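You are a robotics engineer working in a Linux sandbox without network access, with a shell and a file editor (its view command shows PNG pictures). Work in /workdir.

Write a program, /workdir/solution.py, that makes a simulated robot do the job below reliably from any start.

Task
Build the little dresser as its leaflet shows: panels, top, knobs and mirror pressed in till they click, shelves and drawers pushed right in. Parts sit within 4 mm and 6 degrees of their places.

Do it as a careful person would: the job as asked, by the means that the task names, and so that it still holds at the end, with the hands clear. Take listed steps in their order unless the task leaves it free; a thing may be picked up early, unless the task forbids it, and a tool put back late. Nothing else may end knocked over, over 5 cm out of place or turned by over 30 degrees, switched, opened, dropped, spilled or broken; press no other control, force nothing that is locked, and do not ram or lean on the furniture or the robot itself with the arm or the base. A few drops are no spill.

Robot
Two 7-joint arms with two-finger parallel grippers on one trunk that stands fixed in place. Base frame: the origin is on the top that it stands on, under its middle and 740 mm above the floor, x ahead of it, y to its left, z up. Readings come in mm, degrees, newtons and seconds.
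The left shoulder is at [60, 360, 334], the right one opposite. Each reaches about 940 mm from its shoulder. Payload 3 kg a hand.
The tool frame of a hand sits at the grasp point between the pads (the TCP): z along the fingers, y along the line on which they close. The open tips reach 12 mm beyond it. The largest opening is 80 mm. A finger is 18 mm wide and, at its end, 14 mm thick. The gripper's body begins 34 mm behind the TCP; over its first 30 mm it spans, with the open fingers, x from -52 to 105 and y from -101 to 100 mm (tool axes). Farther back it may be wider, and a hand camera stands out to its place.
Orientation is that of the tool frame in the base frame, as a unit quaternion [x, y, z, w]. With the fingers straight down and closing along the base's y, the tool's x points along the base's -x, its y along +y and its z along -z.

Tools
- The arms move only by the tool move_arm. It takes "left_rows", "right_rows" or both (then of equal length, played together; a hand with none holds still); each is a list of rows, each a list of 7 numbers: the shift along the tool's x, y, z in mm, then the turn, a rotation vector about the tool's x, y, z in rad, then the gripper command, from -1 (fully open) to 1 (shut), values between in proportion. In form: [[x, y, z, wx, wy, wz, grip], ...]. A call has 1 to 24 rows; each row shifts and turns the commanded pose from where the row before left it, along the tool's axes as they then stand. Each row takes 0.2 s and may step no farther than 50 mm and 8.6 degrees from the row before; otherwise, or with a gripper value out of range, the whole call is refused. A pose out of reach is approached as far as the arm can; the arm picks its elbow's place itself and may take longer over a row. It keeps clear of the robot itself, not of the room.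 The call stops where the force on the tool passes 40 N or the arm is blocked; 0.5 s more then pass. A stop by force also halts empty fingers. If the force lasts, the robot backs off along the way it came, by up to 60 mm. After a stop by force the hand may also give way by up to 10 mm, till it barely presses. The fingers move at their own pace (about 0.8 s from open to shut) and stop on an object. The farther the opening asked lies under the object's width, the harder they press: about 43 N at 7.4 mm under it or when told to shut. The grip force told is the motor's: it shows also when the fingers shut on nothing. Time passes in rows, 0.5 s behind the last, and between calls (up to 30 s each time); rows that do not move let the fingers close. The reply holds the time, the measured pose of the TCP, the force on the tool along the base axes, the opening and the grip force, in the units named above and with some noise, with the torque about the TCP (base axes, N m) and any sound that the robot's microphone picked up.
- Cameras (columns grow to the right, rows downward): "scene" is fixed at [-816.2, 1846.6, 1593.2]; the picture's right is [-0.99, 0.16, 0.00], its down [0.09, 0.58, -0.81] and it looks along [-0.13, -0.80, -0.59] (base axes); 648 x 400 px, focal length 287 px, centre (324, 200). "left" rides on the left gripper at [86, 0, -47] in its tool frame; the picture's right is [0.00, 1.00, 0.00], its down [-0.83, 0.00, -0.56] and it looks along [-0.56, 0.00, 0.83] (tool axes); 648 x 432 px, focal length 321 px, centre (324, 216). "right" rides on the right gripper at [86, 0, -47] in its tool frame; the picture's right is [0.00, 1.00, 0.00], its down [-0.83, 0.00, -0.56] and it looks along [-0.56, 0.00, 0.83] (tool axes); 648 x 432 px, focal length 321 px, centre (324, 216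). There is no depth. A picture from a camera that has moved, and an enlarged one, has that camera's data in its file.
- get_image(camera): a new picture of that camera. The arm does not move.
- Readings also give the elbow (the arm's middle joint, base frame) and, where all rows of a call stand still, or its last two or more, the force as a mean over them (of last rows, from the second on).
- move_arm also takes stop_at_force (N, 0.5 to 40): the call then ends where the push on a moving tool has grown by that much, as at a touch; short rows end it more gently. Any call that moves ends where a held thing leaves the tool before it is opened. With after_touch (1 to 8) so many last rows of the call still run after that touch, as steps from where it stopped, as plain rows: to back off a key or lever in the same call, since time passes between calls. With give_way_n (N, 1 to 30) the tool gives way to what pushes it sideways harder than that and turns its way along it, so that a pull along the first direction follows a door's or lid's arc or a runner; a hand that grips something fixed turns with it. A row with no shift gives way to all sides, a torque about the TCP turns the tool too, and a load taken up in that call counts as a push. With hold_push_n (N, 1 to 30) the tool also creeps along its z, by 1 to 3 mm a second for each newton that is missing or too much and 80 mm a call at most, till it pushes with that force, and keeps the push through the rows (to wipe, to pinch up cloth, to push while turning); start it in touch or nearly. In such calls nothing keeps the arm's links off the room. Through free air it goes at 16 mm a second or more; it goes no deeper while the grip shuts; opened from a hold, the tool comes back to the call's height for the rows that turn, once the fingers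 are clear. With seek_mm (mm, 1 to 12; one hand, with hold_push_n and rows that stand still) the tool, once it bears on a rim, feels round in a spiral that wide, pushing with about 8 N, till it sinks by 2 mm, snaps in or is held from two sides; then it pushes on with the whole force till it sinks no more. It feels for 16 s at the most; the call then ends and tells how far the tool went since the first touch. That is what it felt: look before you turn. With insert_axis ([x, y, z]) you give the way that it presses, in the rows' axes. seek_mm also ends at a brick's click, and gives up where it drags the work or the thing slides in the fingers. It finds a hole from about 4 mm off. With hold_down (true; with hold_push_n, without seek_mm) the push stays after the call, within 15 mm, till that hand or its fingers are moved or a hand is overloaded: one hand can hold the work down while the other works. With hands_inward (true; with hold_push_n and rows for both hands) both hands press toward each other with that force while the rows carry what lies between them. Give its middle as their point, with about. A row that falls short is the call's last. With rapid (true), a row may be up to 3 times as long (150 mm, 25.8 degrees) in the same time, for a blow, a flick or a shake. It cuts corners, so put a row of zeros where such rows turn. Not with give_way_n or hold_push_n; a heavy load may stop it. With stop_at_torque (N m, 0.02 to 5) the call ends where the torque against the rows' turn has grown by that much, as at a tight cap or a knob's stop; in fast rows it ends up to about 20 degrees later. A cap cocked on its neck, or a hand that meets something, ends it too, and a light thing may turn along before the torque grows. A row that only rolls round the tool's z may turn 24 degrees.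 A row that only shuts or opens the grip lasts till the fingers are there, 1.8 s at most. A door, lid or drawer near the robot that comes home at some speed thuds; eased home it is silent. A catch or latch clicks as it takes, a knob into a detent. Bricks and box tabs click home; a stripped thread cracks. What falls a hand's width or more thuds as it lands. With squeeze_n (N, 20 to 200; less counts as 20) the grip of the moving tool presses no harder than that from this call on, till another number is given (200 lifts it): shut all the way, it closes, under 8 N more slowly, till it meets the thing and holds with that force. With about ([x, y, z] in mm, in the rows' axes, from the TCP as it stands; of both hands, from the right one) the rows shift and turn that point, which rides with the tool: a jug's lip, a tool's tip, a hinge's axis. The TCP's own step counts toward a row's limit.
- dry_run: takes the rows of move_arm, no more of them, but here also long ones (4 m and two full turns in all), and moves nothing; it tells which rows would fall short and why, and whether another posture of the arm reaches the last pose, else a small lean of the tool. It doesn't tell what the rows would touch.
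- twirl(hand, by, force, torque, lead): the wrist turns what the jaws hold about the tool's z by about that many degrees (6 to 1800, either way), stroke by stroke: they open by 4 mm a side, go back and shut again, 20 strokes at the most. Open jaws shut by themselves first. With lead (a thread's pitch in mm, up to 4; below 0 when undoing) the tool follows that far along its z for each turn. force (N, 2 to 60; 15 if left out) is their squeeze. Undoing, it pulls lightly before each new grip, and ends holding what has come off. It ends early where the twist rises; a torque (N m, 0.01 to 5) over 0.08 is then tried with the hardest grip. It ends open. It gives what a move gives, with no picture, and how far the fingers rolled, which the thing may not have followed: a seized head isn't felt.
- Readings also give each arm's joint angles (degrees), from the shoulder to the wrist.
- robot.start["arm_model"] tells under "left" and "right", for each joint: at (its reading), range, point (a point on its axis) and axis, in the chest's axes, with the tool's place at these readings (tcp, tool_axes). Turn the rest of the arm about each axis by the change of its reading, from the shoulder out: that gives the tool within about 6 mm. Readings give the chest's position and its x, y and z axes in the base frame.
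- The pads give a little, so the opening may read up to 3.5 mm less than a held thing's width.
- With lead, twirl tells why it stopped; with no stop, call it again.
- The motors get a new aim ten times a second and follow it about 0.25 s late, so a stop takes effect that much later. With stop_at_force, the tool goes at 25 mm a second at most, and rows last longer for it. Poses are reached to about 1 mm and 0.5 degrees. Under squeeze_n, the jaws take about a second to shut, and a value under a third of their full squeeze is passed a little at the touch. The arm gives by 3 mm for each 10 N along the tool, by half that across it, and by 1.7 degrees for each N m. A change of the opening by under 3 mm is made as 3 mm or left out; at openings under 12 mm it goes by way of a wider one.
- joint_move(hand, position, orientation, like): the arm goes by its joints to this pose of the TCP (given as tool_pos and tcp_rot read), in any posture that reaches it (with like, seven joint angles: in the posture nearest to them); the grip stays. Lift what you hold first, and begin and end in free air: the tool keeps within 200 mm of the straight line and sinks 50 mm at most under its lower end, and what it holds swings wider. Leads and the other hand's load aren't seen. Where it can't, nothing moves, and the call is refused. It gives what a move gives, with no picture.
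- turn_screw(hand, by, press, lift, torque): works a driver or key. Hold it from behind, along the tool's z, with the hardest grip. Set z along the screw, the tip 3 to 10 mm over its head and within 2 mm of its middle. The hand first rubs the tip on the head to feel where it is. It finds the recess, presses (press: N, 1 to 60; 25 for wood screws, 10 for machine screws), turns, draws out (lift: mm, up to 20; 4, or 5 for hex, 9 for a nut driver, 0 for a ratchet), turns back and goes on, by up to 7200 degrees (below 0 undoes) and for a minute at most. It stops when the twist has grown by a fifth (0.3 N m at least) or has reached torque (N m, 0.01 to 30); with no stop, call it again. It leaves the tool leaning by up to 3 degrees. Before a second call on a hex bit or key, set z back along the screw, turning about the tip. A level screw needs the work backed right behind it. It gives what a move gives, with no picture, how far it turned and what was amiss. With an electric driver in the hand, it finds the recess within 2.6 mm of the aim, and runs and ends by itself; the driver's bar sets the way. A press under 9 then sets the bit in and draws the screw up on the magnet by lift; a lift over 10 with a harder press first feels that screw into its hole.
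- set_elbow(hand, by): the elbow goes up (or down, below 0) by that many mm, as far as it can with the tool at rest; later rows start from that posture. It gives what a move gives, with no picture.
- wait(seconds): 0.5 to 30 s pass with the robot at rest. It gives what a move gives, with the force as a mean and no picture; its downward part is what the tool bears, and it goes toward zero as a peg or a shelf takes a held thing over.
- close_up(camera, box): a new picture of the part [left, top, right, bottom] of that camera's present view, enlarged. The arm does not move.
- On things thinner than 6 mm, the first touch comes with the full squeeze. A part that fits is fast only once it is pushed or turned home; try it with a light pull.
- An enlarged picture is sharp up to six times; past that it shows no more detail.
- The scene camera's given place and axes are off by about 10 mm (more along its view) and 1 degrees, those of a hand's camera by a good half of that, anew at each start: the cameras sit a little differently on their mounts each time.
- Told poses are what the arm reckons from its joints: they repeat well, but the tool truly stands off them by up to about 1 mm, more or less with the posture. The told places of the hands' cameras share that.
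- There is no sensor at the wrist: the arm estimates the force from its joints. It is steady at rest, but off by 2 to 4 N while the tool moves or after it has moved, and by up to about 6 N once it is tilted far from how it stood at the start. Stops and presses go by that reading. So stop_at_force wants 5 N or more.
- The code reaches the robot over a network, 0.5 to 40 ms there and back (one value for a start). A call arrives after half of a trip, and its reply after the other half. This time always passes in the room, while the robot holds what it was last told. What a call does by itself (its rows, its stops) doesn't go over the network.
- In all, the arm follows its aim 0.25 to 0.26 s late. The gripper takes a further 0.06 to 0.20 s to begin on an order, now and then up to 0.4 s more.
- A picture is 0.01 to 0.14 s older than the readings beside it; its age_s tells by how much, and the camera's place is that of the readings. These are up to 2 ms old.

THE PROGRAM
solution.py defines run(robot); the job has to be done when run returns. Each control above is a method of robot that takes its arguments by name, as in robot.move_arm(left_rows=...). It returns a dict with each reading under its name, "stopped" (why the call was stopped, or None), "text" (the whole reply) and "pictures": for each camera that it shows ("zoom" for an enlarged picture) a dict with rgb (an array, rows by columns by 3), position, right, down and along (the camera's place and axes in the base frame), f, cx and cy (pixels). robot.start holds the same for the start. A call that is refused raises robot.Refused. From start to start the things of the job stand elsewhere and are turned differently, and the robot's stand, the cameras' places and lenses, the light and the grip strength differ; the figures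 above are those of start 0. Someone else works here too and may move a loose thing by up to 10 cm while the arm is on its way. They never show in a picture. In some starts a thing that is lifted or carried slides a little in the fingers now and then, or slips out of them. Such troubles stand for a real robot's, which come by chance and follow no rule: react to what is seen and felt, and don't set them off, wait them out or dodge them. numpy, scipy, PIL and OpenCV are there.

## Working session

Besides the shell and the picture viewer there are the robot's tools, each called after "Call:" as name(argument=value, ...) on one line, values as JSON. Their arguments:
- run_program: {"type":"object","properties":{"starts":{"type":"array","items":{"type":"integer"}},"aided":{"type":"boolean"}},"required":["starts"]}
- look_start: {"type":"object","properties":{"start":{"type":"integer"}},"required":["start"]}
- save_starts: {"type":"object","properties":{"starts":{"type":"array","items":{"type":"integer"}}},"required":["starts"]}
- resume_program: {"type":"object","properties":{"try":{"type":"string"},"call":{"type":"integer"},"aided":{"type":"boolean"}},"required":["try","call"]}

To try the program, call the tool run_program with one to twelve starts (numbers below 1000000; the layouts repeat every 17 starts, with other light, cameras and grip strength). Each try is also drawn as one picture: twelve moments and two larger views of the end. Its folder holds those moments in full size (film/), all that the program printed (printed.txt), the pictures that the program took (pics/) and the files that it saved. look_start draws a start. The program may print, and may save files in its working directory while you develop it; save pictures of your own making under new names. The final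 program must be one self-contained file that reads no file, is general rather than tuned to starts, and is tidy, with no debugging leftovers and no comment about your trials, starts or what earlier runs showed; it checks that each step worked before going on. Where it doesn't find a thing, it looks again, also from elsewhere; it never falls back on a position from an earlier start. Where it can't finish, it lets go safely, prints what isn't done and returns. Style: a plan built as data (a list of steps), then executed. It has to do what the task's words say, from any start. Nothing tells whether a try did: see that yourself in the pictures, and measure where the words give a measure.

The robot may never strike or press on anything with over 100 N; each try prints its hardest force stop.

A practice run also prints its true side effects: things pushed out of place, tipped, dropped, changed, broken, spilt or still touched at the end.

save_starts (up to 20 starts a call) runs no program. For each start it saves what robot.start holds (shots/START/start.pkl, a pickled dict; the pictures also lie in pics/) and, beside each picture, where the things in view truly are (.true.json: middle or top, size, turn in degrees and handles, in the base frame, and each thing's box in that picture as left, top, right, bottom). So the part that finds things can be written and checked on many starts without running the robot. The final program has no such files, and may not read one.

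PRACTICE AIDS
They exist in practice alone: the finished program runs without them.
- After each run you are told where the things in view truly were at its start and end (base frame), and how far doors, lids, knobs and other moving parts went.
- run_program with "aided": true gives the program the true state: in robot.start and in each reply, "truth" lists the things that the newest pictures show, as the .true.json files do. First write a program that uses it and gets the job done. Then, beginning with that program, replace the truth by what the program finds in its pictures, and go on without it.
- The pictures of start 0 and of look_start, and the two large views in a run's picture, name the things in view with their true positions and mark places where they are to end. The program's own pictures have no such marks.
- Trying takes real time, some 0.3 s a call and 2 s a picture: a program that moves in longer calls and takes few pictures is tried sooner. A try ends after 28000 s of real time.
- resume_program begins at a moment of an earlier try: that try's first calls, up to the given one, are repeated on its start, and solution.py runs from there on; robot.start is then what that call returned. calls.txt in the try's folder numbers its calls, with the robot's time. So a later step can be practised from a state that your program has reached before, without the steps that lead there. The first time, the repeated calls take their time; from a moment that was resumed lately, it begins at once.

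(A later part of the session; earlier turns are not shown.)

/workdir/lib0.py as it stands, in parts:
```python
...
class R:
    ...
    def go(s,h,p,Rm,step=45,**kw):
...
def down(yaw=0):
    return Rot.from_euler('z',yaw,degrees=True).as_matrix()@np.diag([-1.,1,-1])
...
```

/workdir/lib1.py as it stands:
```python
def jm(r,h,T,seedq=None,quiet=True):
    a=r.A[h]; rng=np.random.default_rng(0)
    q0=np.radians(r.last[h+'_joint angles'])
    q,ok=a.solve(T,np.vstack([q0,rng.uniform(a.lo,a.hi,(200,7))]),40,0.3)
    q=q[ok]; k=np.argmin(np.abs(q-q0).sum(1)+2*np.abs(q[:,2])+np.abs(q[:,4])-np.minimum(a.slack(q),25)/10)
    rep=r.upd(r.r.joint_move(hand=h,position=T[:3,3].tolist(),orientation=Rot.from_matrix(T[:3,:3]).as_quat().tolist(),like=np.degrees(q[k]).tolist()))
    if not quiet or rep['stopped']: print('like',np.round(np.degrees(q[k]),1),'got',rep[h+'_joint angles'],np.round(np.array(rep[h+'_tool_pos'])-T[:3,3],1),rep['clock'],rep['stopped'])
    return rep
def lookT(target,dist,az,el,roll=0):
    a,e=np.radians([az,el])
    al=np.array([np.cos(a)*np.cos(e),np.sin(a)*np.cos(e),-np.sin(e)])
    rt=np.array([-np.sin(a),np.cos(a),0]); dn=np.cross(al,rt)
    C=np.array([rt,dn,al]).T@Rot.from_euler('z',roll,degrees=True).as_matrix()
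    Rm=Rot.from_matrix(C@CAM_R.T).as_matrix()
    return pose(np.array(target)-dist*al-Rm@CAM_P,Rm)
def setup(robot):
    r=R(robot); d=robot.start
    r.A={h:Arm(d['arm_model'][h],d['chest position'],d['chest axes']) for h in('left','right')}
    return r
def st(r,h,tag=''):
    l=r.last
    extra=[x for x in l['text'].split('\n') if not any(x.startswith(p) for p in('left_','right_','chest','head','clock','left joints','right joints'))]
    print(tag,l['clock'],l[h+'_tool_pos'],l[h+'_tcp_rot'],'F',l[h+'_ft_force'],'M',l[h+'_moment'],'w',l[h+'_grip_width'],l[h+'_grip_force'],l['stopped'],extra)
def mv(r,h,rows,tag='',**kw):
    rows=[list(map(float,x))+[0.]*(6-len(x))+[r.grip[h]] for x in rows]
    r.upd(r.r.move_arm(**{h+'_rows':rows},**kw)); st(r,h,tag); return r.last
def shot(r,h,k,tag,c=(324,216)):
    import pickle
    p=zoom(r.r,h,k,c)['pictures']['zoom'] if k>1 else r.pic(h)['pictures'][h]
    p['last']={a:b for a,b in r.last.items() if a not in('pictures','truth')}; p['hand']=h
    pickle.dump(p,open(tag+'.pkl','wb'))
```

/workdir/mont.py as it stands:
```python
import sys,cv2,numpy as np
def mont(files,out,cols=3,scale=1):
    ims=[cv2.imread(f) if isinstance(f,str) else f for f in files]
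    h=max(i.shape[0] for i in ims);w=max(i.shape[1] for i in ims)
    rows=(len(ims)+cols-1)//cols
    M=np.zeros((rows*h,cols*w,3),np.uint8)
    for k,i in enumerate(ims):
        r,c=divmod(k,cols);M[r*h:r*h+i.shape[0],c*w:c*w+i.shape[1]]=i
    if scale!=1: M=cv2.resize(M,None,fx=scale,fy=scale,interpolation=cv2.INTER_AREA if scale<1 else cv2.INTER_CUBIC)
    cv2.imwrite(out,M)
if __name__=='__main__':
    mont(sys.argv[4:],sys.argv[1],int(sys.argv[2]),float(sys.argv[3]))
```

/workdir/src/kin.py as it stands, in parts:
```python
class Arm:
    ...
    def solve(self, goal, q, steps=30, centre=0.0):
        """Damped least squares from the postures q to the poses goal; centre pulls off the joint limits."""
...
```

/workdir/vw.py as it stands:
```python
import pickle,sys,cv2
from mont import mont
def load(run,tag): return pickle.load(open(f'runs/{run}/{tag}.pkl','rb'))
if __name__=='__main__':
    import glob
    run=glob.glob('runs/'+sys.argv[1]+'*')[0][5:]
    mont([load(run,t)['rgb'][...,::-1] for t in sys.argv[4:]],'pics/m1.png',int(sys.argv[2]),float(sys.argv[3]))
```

View /workdir/pics/m1.png

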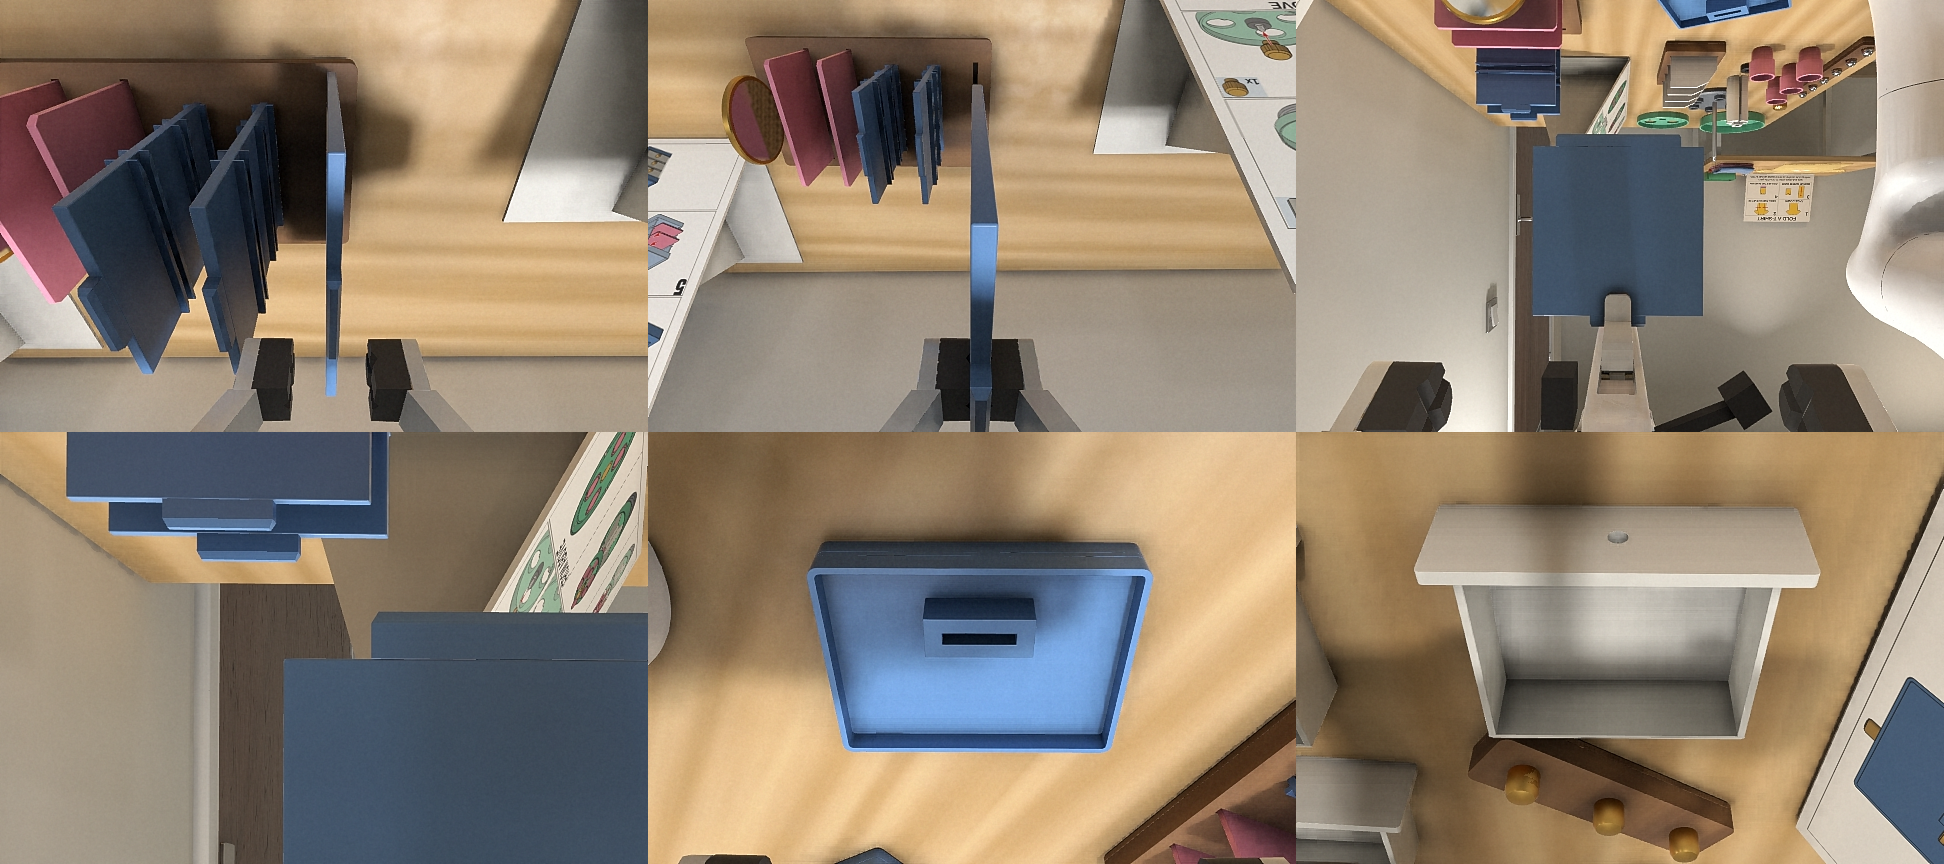

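```bash
cd /workdir; cat > src/head.py <<'E'
import cv2
import numpy as np
from scipy.optimize import least_squares
from scipy.spatial.transform import Rotation as Rot


# ---------------------------------------------------------------- geometry

def unit(v):
    v = np.asarray(v, float)
    return v / np.linalg.norm(v, axis=-1, keepdims=True)


def pose(p=(0, 0, 0), R=np.eye(3)):
    T = np.eye(4)
    T[:3, :3], T[:3, 3] = R, p
    return T


def shift(x=0.0, y=0.0, z=0.0):
    return pose((x, y, z))


def turn(axis, degrees):
    return pose(R=Rot.from_euler(axis, degrees, degrees=True).as_matrix())


def twist(v):
    """The pose of a shift (mm) and a rotation vector (degrees)."""
    return pose(v[:3], Rot.from_rotvec(v[3:6], degrees=True).as_matrix())


def untwist(T):
    return np.r_[T[:3, 3], Rot.from_matrix(T[:3, :3]).as_rotvec(degrees=True)]


def apply(T, points):
    return np.asarray(points, float) @ T[:3, :3].T + T[:3, 3]


inv = np.linalg.inv
E
cat > src/edge.py <<'E'
class Shape:
    """A part as boxes (for hiding and for clearance) and as points on its visible edges."""

    def __init__(self):
        self.boxes, self.points, self.tangents = np.empty((0, 2, 3)), np.empty((0, 3)), np.empty((0, 3))

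    def solid(self, x, y, z):
        self.boxes = np.vstack([self.boxes, [np.sort([x, y, z]).T]])
        return self

    def line(self, a, b, trim=0.7):
        a, b = np.array(a, float), np.array(b, float)
        length = np.linalg.norm(b - a)
        n = int(np.clip(1.6 * np.sqrt(length), 2, 30))
        along = np.linspace(trim, length - trim, n + 2)[1:-1, None]
        self.points = np.vstack([self.points, a + along * unit(b - a)])
        self.tangents = np.vstack([self.tangents, np.tile(unit(b - a), (n, 1))])
        return self

    def frame(self, x, y, z, trim=0.7):
        """The four sides of a rectangle; one of x, y, z is a number, the others are ranges."""
        spans = [np.resize(v, 2) for v in (x, y, z)]
        i, j = [k for k, v in enumerate((x, y, z)) if np.ndim(v)]
        corners = [[spans[k][{i: a, j: b}.get(k, 0)] for k in range(3)] for a, b in ((0, 0), (1, 0), (1, 1), (0, 1))]
        for k in range(4):
            self.line(corners[k - 1], corners[k], trim)
        return self

    def ring(self, centre, u, v, n=24):
        a = np.linspace(0, 2 * np.pi, n, endpoint=False)[:, None]
        self.points = np.vstack([self.points, centre + np.cos(a) * u + np.sin(a) * v])
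        self.tangents = np.vstack([self.tangents, unit(np.cos(a) * v - np.sin(a) * u)])
        return self


def hidden(eye, points, things):
    """Which points lie behind a box of things, a list of (shape, pose), as seen from eye."""
    out = np.zeros(len(points), bool)
    for shape, T in things:
        e = apply(inv(T), eye)
        d = (apply(inv(T), points) - e)[:, None] + 1e-9
        t0, t1 = (shape.boxes[:, 0] + 0.12 - e) / d, (shape.boxes[:, 1] - 0.12 - e) / d
        near, far = np.minimum(t0, t1).max(2), np.maximum(t0, t1).min(2)
        out |= ((near < far) & (near < 1) & (far > 0)).any(1)
    return out


class View:
    """One picture, with the pose of its camera corrected by the calibration of the mount."""

    def __init__(self, picture, mount=np.eye(4), blinds=()):
        axes = Rot.from_matrix(np.array([picture[k] for k in ("right", "down", "along")]).T).as_matrix()
        self.told = pose(picture["position"], axes)
        self.T = self.told @ mount
        self.f, self.centre = picture["f"], np.array([picture["cx"], picture["cy"]]) - 0.5
        self.rgb, self.blinds = np.asarray(picture["rgb"]), list(blinds)
        self.size = np.array(self.rgb.shape[1::-1])
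        self.tone = cv2.GaussianBlur(np.log(self.rgb.astype(np.float32) + 25), (0, 0), 0.8)

    def project(self, points, T=None):
        p = apply(inv(self.T if T is None else T), points)
        return self.centre + self.f * p[..., :2] / np.maximum(p[..., 2:], 1)

    def inside(self, pixels, border=3):
        return ((pixels > border) & (pixels < self.size - 1 - border)).all(-1)

    def edges(self, pixels, normals, reach):
        """Edge strength (0 to 1) at the peaks across each point, in half pixels, and the peaks' offsets."""
        steps = np.arange(-2 * reach - 3, 2 * reach + 4) / 2
        across = pixels[:, None] + steps[:, None] * normals[:, None]
        tangent = (normals[:, ::-1] * (1, -1))[:, None]
        tone = sum(cv2.remap(self.tone, (across + s * tangent).astype(np.float32), None, cv2.INTER_LINEAR,
                             borderMode=cv2.BORDER_REPLICATE) for s in (-3, -1.5, 0, 1.5, 3)) / 5
        g = np.linalg.norm(tone[:, 4:] - tone[:, :-4], axis=2)
        before, here, after = g[:, :-2], g[:, 1:-1], g[:, 2:]
        strength = np.where((here > before) & (here >= after), here ** 2 / (here ** 2 + 0.07 ** 2), 0)
        return strength, steps[3:-3] + np.clip(0.25 * (before - after) / np.minimum(before - 2 * here + after, -1e-9), -0.25, 0.25)


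def outline(shape, T, view, others):
    """The edge points of a shape that a view shows: indices, pixels, normals, and pixels per unit of twist."""
    world = apply(T, shape.points)
    pixels = view.project(world)
    along = view.project(world + 0.1 * shape.tangents @ T[:3, :3].T) - pixels
    scale = view.f / np.linalg.norm(world - view.T[:3, 3], axis=1)
    seen = np.flatnonzero(view.inside(pixels) & (np.linalg.norm(along, axis=1) > 0.02 * scale))
    seen = seen[~hidden(view.T[:3, 3], world[seen], [(shape, T), *others, *view.blinds])]
    normals = unit(along[seen])[:, ::-1] * (-1, 1)
    moved = [view.project(apply(T @ twist(0.01 * e), shape.points[seen])) - pixels[seen] for e in np.eye(6)]
    return seen, pixels[seen], normals, 100 * (np.array(moved) * normals).sum(2).T


class Fit:
    """The pose near T at which a shape's edges lie on those of the views.

    spread gives the doubt about T along and about its own axes (mm, degrees; 0 is certain).
    score is the share of the visible edges that were found, and doubt what is left of spread."""

    def __init__(self, shape, T, views, spread, others=()):
        self.shape, self.T, self.views, self.others = shape, T, views, list(others)
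        self.spread = np.array(spread, float)
        self.score, self.doubt, self.matches = 0.0, self.spread, []
        self.offset = np.zeros(6)
        if self.search():
            for width in (2.5, 1.5, 1.0, 0.7):
                self.refine(width)

    def search(self):
        """Cross-entropy search for the twist that brings most edge points onto edges."""
        lines = [(view, *outline(self.shape, self.T, view, self.others)[1:]) for view in self.views]
        lines = [line for line in lines if len(line[1])]
        if sum(len(line[1]) for line in lines) < 12:
            return False
        J = np.vstack([line[3] for line in lines]) * self.spread
        reach = int(np.clip(2.5 * np.percentile(np.linalg.norm(J, axis=1), 90), 4, 90))
        peaks = np.vstack([view.edges(pixels, normals, reach)[0] for view, pixels, normals, _ in lines]).astype(np.float32)
        rng = np.random.default_rng(0)
        tries, step = rng.normal(size=(3000, 6)), 0.5
        for _ in range(7):
            blur = max(0.7, 0.12 * step * reach)
            field = np.max([np.roll(peaks, k, 1) * np.exp(-k * k / 8 / blur ** 2) for k in range(-int(4 * blur), int(4 * blur) + 1)], 0)
            column = np.clip(np.rint(2 * (tries @ J.T + reach)).astype(int), 0, 4 * reach)
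            gain = field[np.arange(len(J)), column].mean(1) - 0.004 * (tries ** 2 * (self.spread > 0)).sum(1)
            best = tries[np.argsort(-gain)[:25]]
            tries = np.vstack([best, np.repeat(best, 30, 0) + step * rng.normal(size=(750, 6)) * rng.uniform(0, 1, (750, 6))])
            step *= 0.6
        self.offset = best[0]
        self.T = self.T @ twist(best[0] * self.spread)
        return True

    def refine(self, width):
        """A robust least squares step to the nearest edges."""
        self.matches, rows = [], []
        for view in self.views:
            seen, pixels, normals, J = outline(self.shape, self.T, view, self.others)
            if len(seen):
                strength, at = view.edges(pixels, normals, 5)
                merit = strength * np.exp(-0.5 * (at / (1.5 * width)) ** 2)
                k = np.arange(len(seen)), merit.argmax(1)
                self.matches.append((view, self.shape.points[seen], pixels + at[k][:, None] * normals, normals, merit[k]))
                rows.append(np.c_[J * self.spread, at[k], merit[k]])
        if not rows:
            return
        rows = np.vstack(rows)
        J, gap, merit, step = rows[:, :6], rows[:, 6], rows[:, 7], np.zeros(6)
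        for _ in range(4):
            w = 0.5 * merit / (1 + ((gap - J @ step) / width) ** 2)
            H = J.T @ (J * w[:, None]) + np.eye(6)
            step = np.linalg.solve(H, J.T @ (w * gap) - self.offset)
        self.offset = self.offset + step
        self.T = self.T @ twist(step * self.spread)
        self.score, self.doubt = merit.mean(), np.sqrt(np.diag(inv(H))) * self.spread


def calibrate(fits):
    """The true pose of a camera in its told frame, from fits of one flat-lying part in several views."""
    matches = [m for fit in fits for m in fit.matches]
    start = fits[0].T
    start = shift(*start[:2, 3]) @ turn("z", np.degrees(np.arctan2(start[1, 0], start[0, 0])))

    def misfit(x):
        T = start @ twist(x[6:12])
        gaps = [((view.project(apply(T, points), view.told @ twist(x[:6]) @ twist(x[12 + 6 * i:18 + 6 * i])) - pixels) * normals).sum(1) * merit
                for i, (view, points, pixels, normals, merit) in enumerate(matches)]
        return np.concatenate(gaps)

    prior = np.r_[[8] * 3, [1] * 3, 50, 50, 0.3, 0.05, 0.05, 20, np.tile([0.3] * 3 + [0.05] * 3, len(matches))]
    soft = lambda gap: gap / (1 + gap ** 2) ** 0.25
    x = least_squares(lambda x: np.r_[soft(misfit(x)), x / prior], np.zeros(len(prior)), x_scale=prior).x
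    return twist(x[:6]), x
E
cat > dbg.py <<'E'
def draw(view,things,scale=1):
    im=cv2.resize(view.rgb[...,::-1].copy(),None,fx=scale,fy=scale,interpolation=cv2.INTER_CUBIC)
    for k,(shape,T) in enumerate(things):
        seen,px,n,J=outline(shape,T,view,[t for j,t in enumerate(things) if j!=k])
        for p in (px+0.5)*scale-0.5: cv2.circle(im,(int(round(p[0]*16)),int(round(p[1]*16))),14,(0,0,255),-1,cv2.LINE_AA,4)
    return im
def ortho(view,T,xr,yr,res=0.2):
    X,Y=np.meshgrid(np.arange(xr[0],xr[1],res),np.arange(yr[1],yr[0],-res))
    px=view.project(apply(T,np.stack([X,Y,0*X],-1))).astype(np.float32)
    return cv2.remap(view.rgb[...,::-1].copy(),px,None,cv2.INTER_CUBIC)
def scan(view,T,a,b,thr=0.3,wide=None):
    """edge positions along segment a->b (part frame), as coordinates"""
    a,b=np.array(a,float),np.array(b,float)
    n=int(np.linalg.norm(b-a)/0.05); P=np.linspace(a,b,n)
    offs=[np.zeros(3)] if wide is None else [s*np.array(wide) for s in np.linspace(-1,1,15)]
    t=np.mean([cv2.remap(view.tone,view.project(apply(T,P+o))[None].astype(np.float32),None,cv2.INTER_CUBIC)[0] for o in offs],0)
    px=np.linalg.norm(np.diff(view.project(apply(T,P)),axis=0),axis=1).mean(); k=max(1,int(1/px))
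    g=np.r_[np.zeros(k),np.linalg.norm(t[2*k:]-t[:-2*k],axis=1),np.zeros(k)]
    from scipy.signal import find_peaks
    pk=find_peaks(g,height=thr*0.1,prominence=thr*0.05)[0]; ax=np.abs(b-a).argmax()
    return [(round(float(P[i,ax]),2),round(float(g[i]),2)) for i in pk]
E
cat src/head.py src/kin.py src/edge.py dbg.py > k0.py
cat > c1.py <<'E'
from k0 import *
from vw import *
import time
np.set_printoptions(precision=2,suppress=True,linewidth=200)
PL=Shape().solid((-68,68),(-54,54),(0,18)).frame((-68,68),(-54,54),18,6).frame((-68,68),(-54,54),0,6)
T0=shift(295,139)@turn('z',-120)
M={}
for h,tags in (('right',['R%d'%i for i in range(6)]),('left',['L%d'%i for i in range(4)])):
    fits=[]
    for t in tags:
        v=View(load('006_start6',t)); t0=time.time()
        f=Fit(PL,T0,[v],[6,6,5,1,1,1]); fits.append(f)
        print(t,untwist(inv(T0)@f.T),f.score,f.doubt,time.time()-t0)
    M[h],x=calibrate(fits); print(x[:12]); print(x[12:].reshape(-1,6))
    for t in tags:
        v=View(load('006_start6',t),M[h])
        f=Fit(PL,T0,[v],[2,2,2,.5,.5,1]); print(t,untwist(inv(T0)@f.T),f.score)
        print('  ',scan(v,f.T,(-72,0,18),(72,0,18),wide=(0,10,0)),scan(v,f.T,(0,-58,18),(0,58,18),wide=(10,0,0)))
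pickle.dump(M,open('M6.pkl','wb'))
E
python3 c1.py
```

```text
R0 [ 0.21  2.53 -1.07 -0.07 -0.01 -0.86] 0.9644415635039354 [0.13 0.17 0.43 0.6  0.64 0.17] 0.023888349533081055
R1 [-1.97  2.03 -1.25  0.05 -0.16 -0.89] 0.963952121208826 [0.14 0.15 0.45 0.67 0.57 0.16] 0.015060901641845703
R2 [-1.59 -0.52 -1.41  0.09  0.04 -0.87] 0.8019271839054475 [0.15 0.22 0.52 0.44 0.54 0.18] 0.018322467803955078
R3 [ 0.98  1.1  -1.21 -0.07 -0.1  -0.93] 0.9483096491500717 [0.16 0.22 0.51 0.38 0.47 0.17] 0.018402576446533203
R4 [-2.08  2.56 -0.41 -0.21 -0.18 -0.88] 0.8467001255022767 [0.3  0.11 0.35 0.43 0.19 0.17] 0.01856684684753418
R5 [-0.58  2.79 -0.8  -0.25  0.31 -0.79] 0.8782870600803088 [0.16 0.16 0.39 0.48 0.33 0.17] 0.016972064971923828
[ 1.58 -0.84 -1.35 -0.08 -0.01 -0.29 -0.91 -1.52  0.02 -0.01  0.    0.23]
[[ 0.02 -0.12  0.07  0.02  0.    0.01]
 [-0.02  0.05 -0.03 -0.01 -0.    0.  ]
 [ 0.    0.04 -0.19 -0.01  0.    0.  ]
 [-0.08  0.06 -0.02 -0.01 -0.    0.  ]
 [ 0.02 -0.25 -0.06  0.02  0.01 -0.01]
 [ 0.06  0.22  0.23 -0.01 -0.01 -0.01]]
R0 [-0.78  1.19  0.19 -0.   -0.01 -0.58] 0.9649745401811385
   [(-68.0, 0.27), (-61.85, 1.69), (-60.5, 0.09), (-58.75, 0.51), (-56.39, 2.09), (-54.89, 0.04), (2.28, 0.03), (56.19, 0.97), (60.2, 0.16), (61.8, 1.01), (68.05, 0.92), (71.55, 0.08)] [(-53.95, 0.38), (41.19, 0.7), (43.64, 0.51), (46.75, 1.19), (48.15, 0.04), (54.05, 0.36), (57.55, 0.03)]
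R1 [-0.62  1.03 -0.02  0.02 -0.04 -0.62] 0.9639390703070833
   [(-67.95, 0.42), (-61.85, 1.88), (-60.5, 0.08), (-57.75, 0.12), (-56.29, 1.93), (-54.79, 0.04), (56.09, 0.5), (58.7, 0.06), (60.85, 0.48), (61.95, 1.07), (68.0, 0.55)] [(-54.0, 0.3), (32.94, 0.03), (41.14, 0.46), (45.84, 0.56), (46.95, 1.03), (54.0, 0.39)]
R2 [-0.71  0.98 -0.33 -0.03  0.04 -0.6 ] 0.8020619013296034
   [(-71.1, 0.05), (-68.05, 0.36), (-61.6, 1.5), (-58.3, 0.24), (-56.24, 1.38), (32.99, 0.04), (56.34, 1.64), (57.75, 0.43), (61.8, 1.27), (68.0, 0.36), (71.4, 0.03)] [(-53.95, 0.33), (39.89, 0.03), (41.24, 1.21), (42.64, 0.59), (46.95, 0.66), (54.0, 0.78), (57.5, 0.35)]
R3 [-0.82  0.99 -0.11 -0.08 -0.15 -0.66] 0.9471143353845789
   [(-71.2, 0.05), (-68.05, 0.4), (-61.75, 1.22), (-56.19, 1.08), (56.29, 1.5), (57.54, 0.26), (61.8, 1.15), (68.05, 0.47)] [(-56.85, 0.32), (-54.05, 0.64), (39.64, 0.05), (41.29, 1.5), (46.7, 1.42), (54.0, 0.34)]
R4 [-0.86  1.07  0.3  -0.04 -0.09 -0.66] 0.8461915520425362
   [(-68.15, 0.25), (-63.8, 0.06), (-61.75, 1.53), (-59.75, 0.08), (-58.35, 0.11), (-56.34, 1.6), (-54.29, 0.06), (56.24, 2.32), (57.59, 0.05), (58.65, 0.17), (60.5, 0.12), (61.85, 2.59), (63.2, 0.04), (68.0, 1.54), (70.7, 0.04)] [(-54.0, 0.3), (41.19, 0.51), (44.44, 0.52), (46.9, 1.04), (48.15, 0.03), (54.05, 0.32)]
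R5 [-0.31  0.88  0.14 -0.1   0.22 -0.57] 0.8749351088578247
   [(-68.0, 0.24), (-63.8, 0.04), (-61.75, 1.48), (-58.35, 0.11), (-56.54, 1.56), (-54.64, 0.04), (44.24, 0.06), (55.74, 0.9), (56.99, 0.4), (58.7, 0.08), (60.2, 0.11), (61.35, 1.6), (68.05, 0.61), (70.4, 0.08)] [(-53.9, 0.59), (41.34, 1.36), (42.79, 0.11), (46.7, 1.21), (48.25, 0.04), (54.05, 0.29)]
L0 [-6.97  7.32 -5.92  0.41  0.31 -0.67] 0.9629794707344679 [0.14 0.18 0.48 0.61 0.64 0.17] 0.011955499649047852
L1 [ 7.29  7.13 -5.99  0.25 -0.33 -0.55] 0.9602049342406822 [0.15 0.16 0.49 0.66 0.58 0.17] 0.01241612434387207
L2 [ 8.81 -6.87 -3.93 -0.32 -0.34 -0.59] 0.7756924595502922 [0.2  0.25 0.62 0.5  0.51 0.18] 0.013818979263305664
L3 [ 3.71  4.21 -0.74  0.71 -0.43 -0.7 ] 0.6297717498035856 [0.22 0.42 0.54 0.27 0.39 0.21] 0.01597285270690918
[ 2.2   2.35 -7.07  2.15 -0.91  1.99  7.35 -8.26 -0.9   0.01  0.   -2.04]
[[ 0.16 -0.95 -0.25  0.12  0.02  0.  ]
 [-0.82 -0.52 -0.25  0.06 -0.11 -0.  ]
 [-0.28 -0.1  -0.28 -0.   -0.04  0.  ]
 [ 0.94  1.57  0.77 -0.17  0.12  0.  ]]
L0 [-0.24  0.53 -1.   -0.14 -0.15 -2.62] 0.9516326641978899
   [(-68.0, 0.29), (-61.9, 1.77), (-60.55, 0.11), (-58.6, 0.65), (-56.44, 2.25), (-54.94, 0.05), (56.09, 0.69), (58.25, 0.11), (60.35, 0.24), (61.8, 1.27), (68.0, 0.68)] [(-53.95, 0.42), (41.24, 0.67), (43.64, 0.53), (46.8, 1.21), (54.05, 0.37)]
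L1 [ 0.4   0.64 -1.12 -0.13  0.2  -2.62] 0.9463019933243932
   [(-67.95, 0.3), (-61.9, 1.14), (-60.85, 0.41), (-56.09, 0.65), (54.79, 0.04), (56.24, 1.49), (57.85, 0.36), (61.75, 1.16), (63.2, 0.03), (67.95, 0.58), (70.45, 0.15)] [(-54.0, 0.33), (41.24, 0.59), (44.19, 0.65), (46.85, 1.23), (48.2, 0.04), (54.05, 0.38)]
L2 [ 0.76 -0.88 -1.2   0.17  0.19 -2.57] 0.7794088189675555
   [(-71.35, 0.05), (-67.95, 0.38), (-61.8, 1.23), (-56.09, 0.82), (38.94, 0.04), (56.29, 1.73), (57.59, 0.41), (61.85, 1.37), (68.05, 0.38)] [(-53.95, 0.35), (41.09, 1.06), (42.34, 0.32), (46.8, 0.74), (53.95, 0.68), (57.1, 0.37)]
L3 [ 0.38  2.44 -0.73 -0.25  0.43 -2.69] 0.7674673721205337
   [(-68.6, 0.38), (-61.55, 1.7), (-57.14, 0.43), (-55.89, 0.84), (-32.39, 0.05), (56.39, 1.42), (57.9, 0.11), (61.85, 1.33), (68.1, 0.28)] [(-54.2, 0.78), (-30.24, 0.04), (22.13, 0.04), (31.79, 0.04), (39.39, 0.06), (41.24, 1.46), (42.74, 0.16), (46.45, 1.35), (48.4, 0.05), (53.8, 0.3)]
```

```bash
cd /workdir; cat > c1.py <<'E'
from k0 import *
from vw import *
import time
np.set_printoptions(precision=2,suppress=True,linewidth=200)
PL=Shape().solid((-68,68),(-54,54),(0,18)).frame((-68,68),(-54,54),18,6).frame((-68,68),(-54,54),0,6)
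T0=shift(295,139)@turn('z',-120)
M={}
for h,tags in (('right',['R%d'%i for i in range(6)]),('left',['L%d'%i for i in range(4)])):
    fits=[]
    for t in tags:
        v=View(load('006_start6',t)); t0=time.time()
        f=Fit(PL,T0,[v],[10,10,6,0,0,1]); f=Fit(PL,f.T,[v],[1,1,2,1,1,1]); fits.append(f)
    M[h],x=calibrate(fits); print(x[:12]); print(x[12:].reshape(-1,6))
    for t in tags[:2]:
        v=View(load('006_start6',t),M[h])
        f=Fit(PL,T0,[v],[2,2,2,.5,.5,1]); print(t,untwist(inv(T0)@f.T),f.score)
        print('  ',scan(v,f.T,(-60,44,18),(60,44,18),2,wide=(0,1,0)),scan(v,f.T,(59,-50,18),(59,50,18),2,wide=(1,0,0)),scan(v,f.T,(-59,-50,18),(-59,50,18),2,wide=(1,0,0)))
pickle.dump(M,open('M6.pkl','wb'))
ims=[ortho(v,f.T@shift(z=18),(-75,75),(-60,60),.25)]
v=View(load('006_start6','T0'),M['left']);v1=View(load('006_start6','T1'),M['left'])
for hh in (16,18,20,21,22,23,24):
    TP=Shape().solid((-68,68),(-54,54),(0,hh)).frame((-68,68),(-54,54),hh,6).frame((-68,68),(-54,54),0,6)
    f=Fit(TP,shift(265,412)@turn('z',26),[v,v1],[2,2,0,0,0,1]); print(hh,untwist(f.T),f.score)
for vv in(v,v1):
  for z in (22,28):
    print(z,scan(vv,f.T,(-72,22,z),(72,22,z),1,wide=(0,1,0)),scan(vv,f.T,(0,-58,z),(0,68,z),1,wide=(5,0,0)))
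ims.append(ortho(v,f.T@shift(z=28),(-75,75),(-60,60),.25))
mont(ims,'pics/m1.png',2)
E
python3 c1.py
```

```text
[ 1.55 -0.84 -1.35 -0.08 -0.   -0.29 -0.91 -1.52  0.02 -0.01  0.    0.25]
[[ 0.02 -0.11  0.08  0.02  0.    0.01]
 [-0.03  0.05 -0.02 -0.01 -0.    0.  ]
 [ 0.    0.04 -0.19 -0.01  0.    0.  ]
 [-0.08  0.06 -0.02 -0.01 -0.    0.  ]
 [ 0.03 -0.25 -0.06  0.02  0.01 -0.01]
 [ 0.06  0.21  0.22 -0.   -0.   -0.01]]
R0 [-0.78  1.18  0.2  -0.   -0.01 -0.58] 0.9648098626672668
   [(-45.39, 1.72), (-39.29, 0.23), (45.19, 1.17)] [(-38.44, 1.37), (29.64, 0.39), (32.29, 1.37)] [(-38.39, 1.75), (29.59, 0.3), (32.24, 1.65)]
R1 [-0.61  1.03 -0.02  0.02 -0.04 -0.61] 0.9638762106625014
   [(-45.44, 1.75), (-42.29, 0.54), (-38.04, 0.24), (45.59, 0.73)] [(-38.44, 1.33), (-36.19, 0.68), (31.44, 0.2), (32.49, 0.79)] [(-38.34, 1.77), (32.24, 2.11)]
[-0.36 -5.85 -8.67  0.51 -0.34  0.47  7.49 -6.83  0.25 -0.03  0.01 -0.47]
[[-0.46 -0.01  0.41  0.01 -0.06 -0.  ]
 [-0.19  0.19  0.42 -0.02 -0.03  0.01]
 [ 0.19 -0.25  0.44  0.05  0.02  0.  ]
 [ 0.46  0.06 -1.28 -0.04  0.06 -0.01]]
L0 [-0.25 -0.01  0.96  0.16  0.05 -1.16] 0.9647834471375312
   [(-45.39, 1.84), (-40.29, 0.29), (45.34, 1.58)] [(-38.59, 0.95), (29.54, 0.4), (32.24, 1.51)] [(-38.39, 2.09), (29.74, 0.23), (32.24, 1.9)]
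L1 [-0.09  0.51  0.88  0.03 -0.12 -1.05] 0.9622708636298124
   [(-45.44, 1.4), (45.39, 1.17)] [(-38.44, 1.44), (30.89, 0.24), (32.29, 1.55)] [(-38.54, 1.04), (-37.49, 0.23), (30.24, 0.72), (32.24, 1.53)]
16 [262.84 413.66   0.     0.     0.    25.06] 0.633215875506346
18 [267.62 411.74   0.     0.     0.    25.03] 0.7065742127082094
20 [264.56 412.41   0.     0.     0.    25.01] 0.5607695925455322
21 [265.15 412.73   0.     0.     0.    24.97] 0.6036508400779069
22 [265.29 413.06   0.     0.     0.    24.99] 0.8073726784021846
23 [265.06 413.     0.     0.     0.    25.  ] 0.7944702809440027
24 [265.02 412.91   0.     0.     0.    25.16] 0.5870624865373428
22 [(-70.85, 0.48), (-68.25, 0.76), (-65.3, 0.92), (-63.35, 0.48), (-27.33, 0.24), (-23.43, 0.67), (-15.73, 0.77), (14.23, 0.23), (16.18, 0.64), (23.78, 0.38), (62.1, 0.31), (65.25, 1.26), (68.35, 0.28)] [(-54.15, 0.44), (-51.1, 1.09), (-49.2, 0.55), (-46.6, 0.13), (13.38, 0.13), (14.73, 0.53), (21.83, 0.67), (27.73, 1.03), (34.94, 0.69), (49.14, 0.33), (51.44, 0.86), (54.24, 0.47)]
28 [(-69.45, 0.46), (-66.9, 0.72), (-64.1, 0.88), (-62.1, 0.47), (-27.18, 0.24), (-23.23, 0.63), (-15.78, 1.05), (13.48, 0.33), (15.38, 0.88), (22.83, 0.36), (60.2, 0.31), (63.25, 1.21), (66.3, 0.26)] [(-52.85, 0.45), (-49.9, 1.09), (-48.05, 0.56), (-45.5, 0.13), (12.98, 0.14), (14.33, 0.54), (21.28, 0.68), (27.03, 1.05), (34.04, 0.7), (47.94, 0.33), (50.14, 0.87), (52.84, 0.47)]
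22 [(-67.7, 0.33), (-64.6, 0.89), (-61.5, 0.4), (-58.4, 0.11), (-22.88, 0.24), (-15.28, 1.14), (16.53, 0.77), (24.28, 0.11), (60.2, 0.44), (62.2, 0.37), (65.75, 1.04), (68.8, 0.39)] [(-54.6, 0.3), (-51.55, 0.82), (-40.79, 0.79), (-37.94, 0.12), (9.08, 0.22), (16.28, 1.71), (20.58, 0.19), (22.23, 1.88), (29.63, 1.05), (32.74, 0.11), (37.29, 0.13), (40.69, 0.35), (51.14, 0.46), (54.14, 0.74), (63.25, 0.17), (65.75, 0.32), (67.45, 0.18)]
28 [(-65.5, 0.32), (-62.65, 0.84), (-59.6, 0.37), (-57.54, 0.14), (-22.13, 0.1), (-15.03, 1.5), (15.78, 1.49), (23.58, 0.26), (58.15, 0.35), (60.05, 0.27), (63.5, 1.04), (66.4, 0.37)] [(-47.45, 0.31), (-44.44, 0.83), (-36.14, 0.1), (-34.09, 0.81), (-31.34, 0.12), (14.13, 0.23), (21.13, 1.74), (25.28, 0.19), (26.88, 1.9), (34.09, 1.08), (37.04, 0.11), (41.44, 0.13), (44.69, 0.36), (54.79, 0.46), (57.75, 0.75), (66.55, 0.18)]
```

```bash
cd /workdir; tail -5 runs/006_start6/calls.txt; python3 - <<'E'
import pickle
d=pickle.load(open('shots/6/start.pkl','rb'))
open('am6.py','w').write('AM6='+repr({k:d[k] for k in('arm_model','chest position','chest axes')})+'\n')
E
sed -i "s/r=R(robot); d=robot.start/r=R(robot); d=robot.start if 'arm_model' in robot.start else AM6/" lib1.py
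cat > e1.py <<'E'
def toT(r,h,T,**kw):
    return r.go(h,T[:3,3],T[:3,:3],**kw)
def run(robot):
    import os
    print(list(robot.start.keys()), os.getcwd(), os.path.exists('/workdir/M6.pkl'))
    r=setup(robot); r.grip['left']=1
    jm(r,'right',pose([350,-300,400],down(0)))
    PL=shift(295,139)@turn('z',-120)@twist([-.2,.3,0,0,0,-1.1])
    G=PL@shift(0,44,18+116)@turn('z',180)@pose(R=down(0))
    toT(r,'left',G@shift(z=-150))
    toT(r,'left',G@shift(z=-14)); st(r,'left')
    print(np.round(untwist(inv(G)@pose(*r.pose('left'))),2))
    shot(r,'left',1,'A0'); shot(r,'left',3,'A1',(335,120))
    jm(r,'right',lookT(apply(PL,[0,44,18]),260,60,50)); shot(r,'right',2,'A2')
    mv(r,'left',[[0,0,2]]*8,'down',stop_at_force=6)
    print(np.round(untwist(inv(G)@pose(*r.pose('left'))),2))
    shot(r,'right',2,'A3')
    mv(r,'left',[[0,0,0]]*8,'push',hold_push_n=10)
    print(np.round(untwist(inv(G)@pose(*r.pose('left'))),2))
    mv(r,'left',[[0,0,0]]*8,'seek',hold_push_n=25,seek_mm=4)
    print(np.round(untwist(inv(G)@pose(*r.pose('left'))),2))
    shot(r,'right',2,'A4')
    mv(r,'left',[[0,0,-4]]*4,'lift')
    shot(r,'right',2,'A5')
E
cat lib0.py k0.py am6.py lib1.py e1.py > solution.py
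```

```text
48 69.9 s get_image
49 71.8 s move_arm
50 75.6 s joint_move
51 75.6 s close_up
52 75.6 s close_up
```

Call:
resume_program(try="006_start6", call=50, aided=true)

```text
start 6: the program crashed; ended at 83 s after 6 calls; force stops 0; side effects: dr back is still touched; picture: runs/007_start6/film.png
truly, at the start (base frame, mm): dresser plinth middle [295.0, 139.0, 9.0], turned -120.0 degrees; slide-in shelf middle [495.0, 375.0, 49.0], turned -1.0 degrees; slide-in shelf middle [494.0, 334.0, 49.0], turned -1.0 degrees; little drawer middle [250.0, -19.0, 19.0], turned 177.0 degrees; little drawer middle [425.0, -14.0, 19.0], turned -180.0 degrees; little drawer middle [256.0, -163.0, 19.0], turned 174.0 degrees; back panel middle [497.0, 498.0, 80.0], turned -1.0 degrees; side panel middle [497.0, 457.0, 80.0], turned -91.0 degrees; side panel middle [496.0, 416.0, 80.0], turned -91.0 degrees; dresser top middle [265.0, 412.0, 14.0], turned 26.0 degrees; round mirror middle [494.0, 293.0, 57.0], turned -1.0 degrees; dresser leaflet middle [626.0, 31.0, 133.0], turned -90.0 degrees; dish divider middle [265.0, 595.0, 35.0], turned -180.0 degrees; dish divider middle [265.0, 635.0, 35.0], turned -180.0 degrees; panel block middle [495.0, 396.0, 10.0], turned -91.0 degrees; dish divider middle [265.0, 675.0, 35.0], turned -180.0 degrees
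truly, at the end (base frame, mm): dresser plinth middle [295.0, 139.0, 9.0], turned -120.0 degrees; slide-in shelf middle [495.0, 375.0, 49.0], turned -1.0 degrees; slide-in shelf middle [494.0, 334.0, 49.0], turned -1.0 degrees; little drawer middle [250.0, -19.0, 19.0], turned 177.0 degrees; little drawer middle [425.0, -14.0, 19.0], turned -180.0 degrees; little drawer middle [256.0, -163.0, 19.0], turned 174.0 degrees; back panel middle [334.0, 116.0, 93.0], turned 59.0 degrees; dresser top middle [265.0, 412.0, 14.0], turned 26.0 degrees; drawer knob middle [380.0, -108.0, 20.0], turned -126.0 degrees; drawer knob middle [421.0, -137.0, 20.0], turned -126.0 degrees; drawer knob middle [462.0, -166.0, 20.0], turned -126.0 degrees; round mirror middle [494.0, 293.0, 57.0], turned -1.0 degrees; knob block middle [421.0, -137.0, 9.0], turned -126.0 degrees; dresser leaflet middle [626.0, 31.0, 133.0], turned -90.0 degrees; panel block middle [495.0, 396.0, 10.0], turned -91.0 degrees; pink corner tray middle [292.0, -340.0, 15.0], turned -90.0 degrees
['stopped', 'text', 'clock', 'left_tool_pos', 'left_tcp_rot', 'left_ft_force', 'left_moment', 'left_grip_width', 'left_grip_force', 'left_joint angles', 'left_elbow', 'right_tool_pos', 'right_tcp_rot', 'right_ft_force', 'right_moment', 'right_grip_width', 'right_grip_force', 'right_joint angles', 'right_elbow', 'chest position', 'chest axes', 'head pan, tilt', 'truth', 'pictures', 'arm_model'] /workdir/runs/007_start6 True
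left to [333. 116. 284.] err [0.4 0.2 0.1] 0.41 [-11.8, -45.3, 51.2, 152.6, 37.8, 65.3, 70.0]
left to [333. 116. 148.] err [ 0.4 -0.5  0.8] 0.24 [-23.9, -25.4, 74.0, 159.4, 44.2, 36.6, 69.7]
 83.0 [333.4, 115.8, 148.8] [-0.493, 0.87, -0.001, -0.001] F [-1.5, 0.6, 0.4] M [-0.14, -0.18, 0.27] w 4.5 40.8 None []
[  0.24  -0.57 -14.8    0.04   0.16  -0.18]
Traceback (most recent call last):
  File "solution.py", line 377, in run
    jm(r,'right',lookT(apply(PL,[0,44,18]),260,60,50)); shot(r,'right',2,'A2')
    ~~^^^^^^^^^^^^^^^^^^^^^^^^^^^^^^^^^^^^^^^^^^^^^^^^
  File "solution.py", line 338, in jm
    rep=r.upd(r.r.joint_move(hand=h,position=T[:3,3].tolist(),orientation=Rot.from_matrix(T[:3,:3]).as_quat().tolist(),like=np.degrees(q[k]).tolist()))
              ~~~~~~~~~~~~~~^^^^^^^^^^^^^^^^^^^^^^^^^^^^^^^^^^^^^^^^^^^^^^^^^^^^^^^^^^^^^^^^^^^^^^^^^^^^^^^^^^^^^^^^^^^^^^^^^^^^^^^^^^^^^^^^^^^^^^^^^^
Refused: it found no way there; nothing moved
```

```bash
cd /workdir; cat runs/007_start6/calls.txt | tail -4; cat > e1.py <<'E'
def toT(r,h,T,**kw):
    return r.go(h,T[:3,3],T[:3,:3],**kw)
def run(robot):
    r=setup(robot); r.grip['left']=1
    PL=shift(295,139)@turn('z',-120)@twist([-.2,.3,0,0,0,-1.1])
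    G=PL@shift(0,44,18+116)@turn('z',180)@pose(R=down(0))
    shot(r,'left',1,'A0'); shot(r,'left',3,'A1',(335,120))
    jm(r,'right',lookT(apply(PL,[0,44,18]),450,80,40)); shot(r,'right',5,'A2')
    mv(r,'left',[[0,0,2]]*8,'down',stop_at_force=6)
    print(np.round(untwist(inv(G)@pose(*r.pose('left'))),2))
    shot(r,'right',5,'A3')
    mv(r,'left',[[0,0,0]]*8,'push',hold_push_n=10)
    print(np.round(untwist(inv(G)@pose(*r.pose('left'))),2))
    mv(r,'left',[[0,0,0]]*8,'seek',hold_push_n=25,seek_mm=4)
    print(np.round(untwist(inv(G)@pose(*r.pose('left'))),2))
    shot(r,'right',5,'A4')
    mv(r,'left',[[0,0,-4]]*4,'lift')
    shot(r,'right',5,'A5')
E
cat lib0.py k0.py am6.py lib1.py e1.py > solution.py
```

```text
52 81.7 s move_arm
53 83.0 s move_arm
54 83.0 s get_image
55 83.0 s close_up
```

Call:
resume_program(try="007_start6", call=53, aided=true)

```text
start 6: the program ran to its end; ended at 107 s after 11 calls; force stops 0; side effects: dr back is still touched; picture: runs/008_start6/film.png
truly, at the start (base frame, mm): dresser plinth middle [295.0, 139.0, 9.0], turned -120.0 degrees; slide-in shelf middle [495.0, 375.0, 49.0], turned -1.0 degrees; slide-in shelf middle [494.0, 334.0, 49.0], turned -1.0 degrees; little drawer middle [250.0, -19.0, 19.0], turned 177.0 degrees; little drawer middle [425.0, -14.0, 19.0], turned -180.0 degrees; little drawer middle [256.0, -163.0, 19.0], turned 174.0 degrees; back panel middle [497.0, 498.0, 80.0], turned -1.0 degrees; side panel middle [497.0, 457.0, 80.0], turned -91.0 degrees; side panel middle [496.0, 416.0, 80.0], turned -91.0 degrees; dresser top middle [265.0, 412.0, 14.0], turned 26.0 degrees; round mirror middle [494.0, 293.0, 57.0], turned -1.0 degrees; dresser leaflet middle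 [626.0, 31.0, 133.0], turned -90.0 degrees; dish divider middle [265.0, 595.0, 35.0], turned -180.0 degrees; dish divider middle [265.0, 635.0, 35.0], turned -180.0 degrees; panel block middle [495.0, 396.0, 10.0], turned -91.0 degrees; dish divider middle [265.0, 675.0, 35.0], turned -180.0 degrees
truly, at the end (base frame, mm): dresser plinth middle [294.0, 140.0, 9.0], turned -123.0 degrees; slide-in shelf middle [495.0, 375.0, 49.0], turned -1.0 degrees; slide-in shelf middle [494.0, 334.0, 49.0], turned -1.0 degrees; little drawer middle [250.0, -19.0, 19.0], turned 177.0 degrees; little drawer middle [425.0, -14.0, 19.0], turned -180.0 degrees; little drawer middle [256.0, -163.0, 19.0], turned 174.0 degrees; back panel middle [331.0, 116.0, 93.0], turned 57.0 degrees; dresser top middle [265.0, 412.0, 14.0], turned 26.0 degrees; drawer knob middle [380.0, -108.0, 20.0], turned -126.0 degrees; drawer knob middle [421.0, -137.0, 20.0], turned -126.0 degrees; drawer knob middle [462.0, -166.0, 20.0], turned -126.0 degrees; round mirror middle [494.0, 293.0, 57.0], turned -1.0 degrees; knob block middle [421.0, -137.0, 9.0], turned -126.0 degrees; dresser leaflet middle [626.0, 31.0, 133.0], turned -90.0 degrees; pink corner tray middle [292.0, -340.0, 15.0], turned -90.0 degrees; panel block middle [495.0, 396.0, 10.0], turned -91.0 degrees
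down 87.2 [332.9, 116.3, 136.0] [-0.493, 0.87, 0.0, -0.002] F [-0.7, 1.2, 1.7] M [-0.12, -0.02, 0.1] w 4.5 40.8 stopped in row 8 (left hand): the force on the tool changed by as much as was asked; the commanded pose now lies on the row's line, as far along as the tool got ["stopped in row 8 (left hand): the force on the tool changed by as much as was asked; the commanded pose now lies on the row's line, as far along as the tool got"]
[ 0.07  0.12 -2.   -0.11  0.2  -0.18]
push 89.3 [332.9, 115.8, 135.8] [-0.494, 0.869, -0.001, -0.002] F [-0.5, 2.9, 7.1] M [-0.19, 0.02, 0.16] w 4.5 41.0 None []
[ 0.49 -0.14 -1.8  -0.01  0.26 -0.33]
seek 106.0 [332.1, 114.4, 135.4] [-0.475, 0.88, -0.004, 0.001] F [2.6, -2.7, 9.0] M [0.09, -0.19, 0.17] w 4.5 41.4 None ['the left tool went since the first touch: [-1.0, -1.3, -0.2]']
[ 2.11 -0.18 -1.4   0.46  0.13  2.18]
lift 107.3 [330.5, 116.6, 148.4] [-0.475, 0.88, 0.001, -0.002] F [-0.1, 0.3, -1.9] M [-0.14, 0.13, 0.05] w 4.5 41.1 None []
```

```bash
cd /workdir; python3 vw.py 008 3 1 A0 A1 A2 A3 A4 A5
```

```text
(no output)
```

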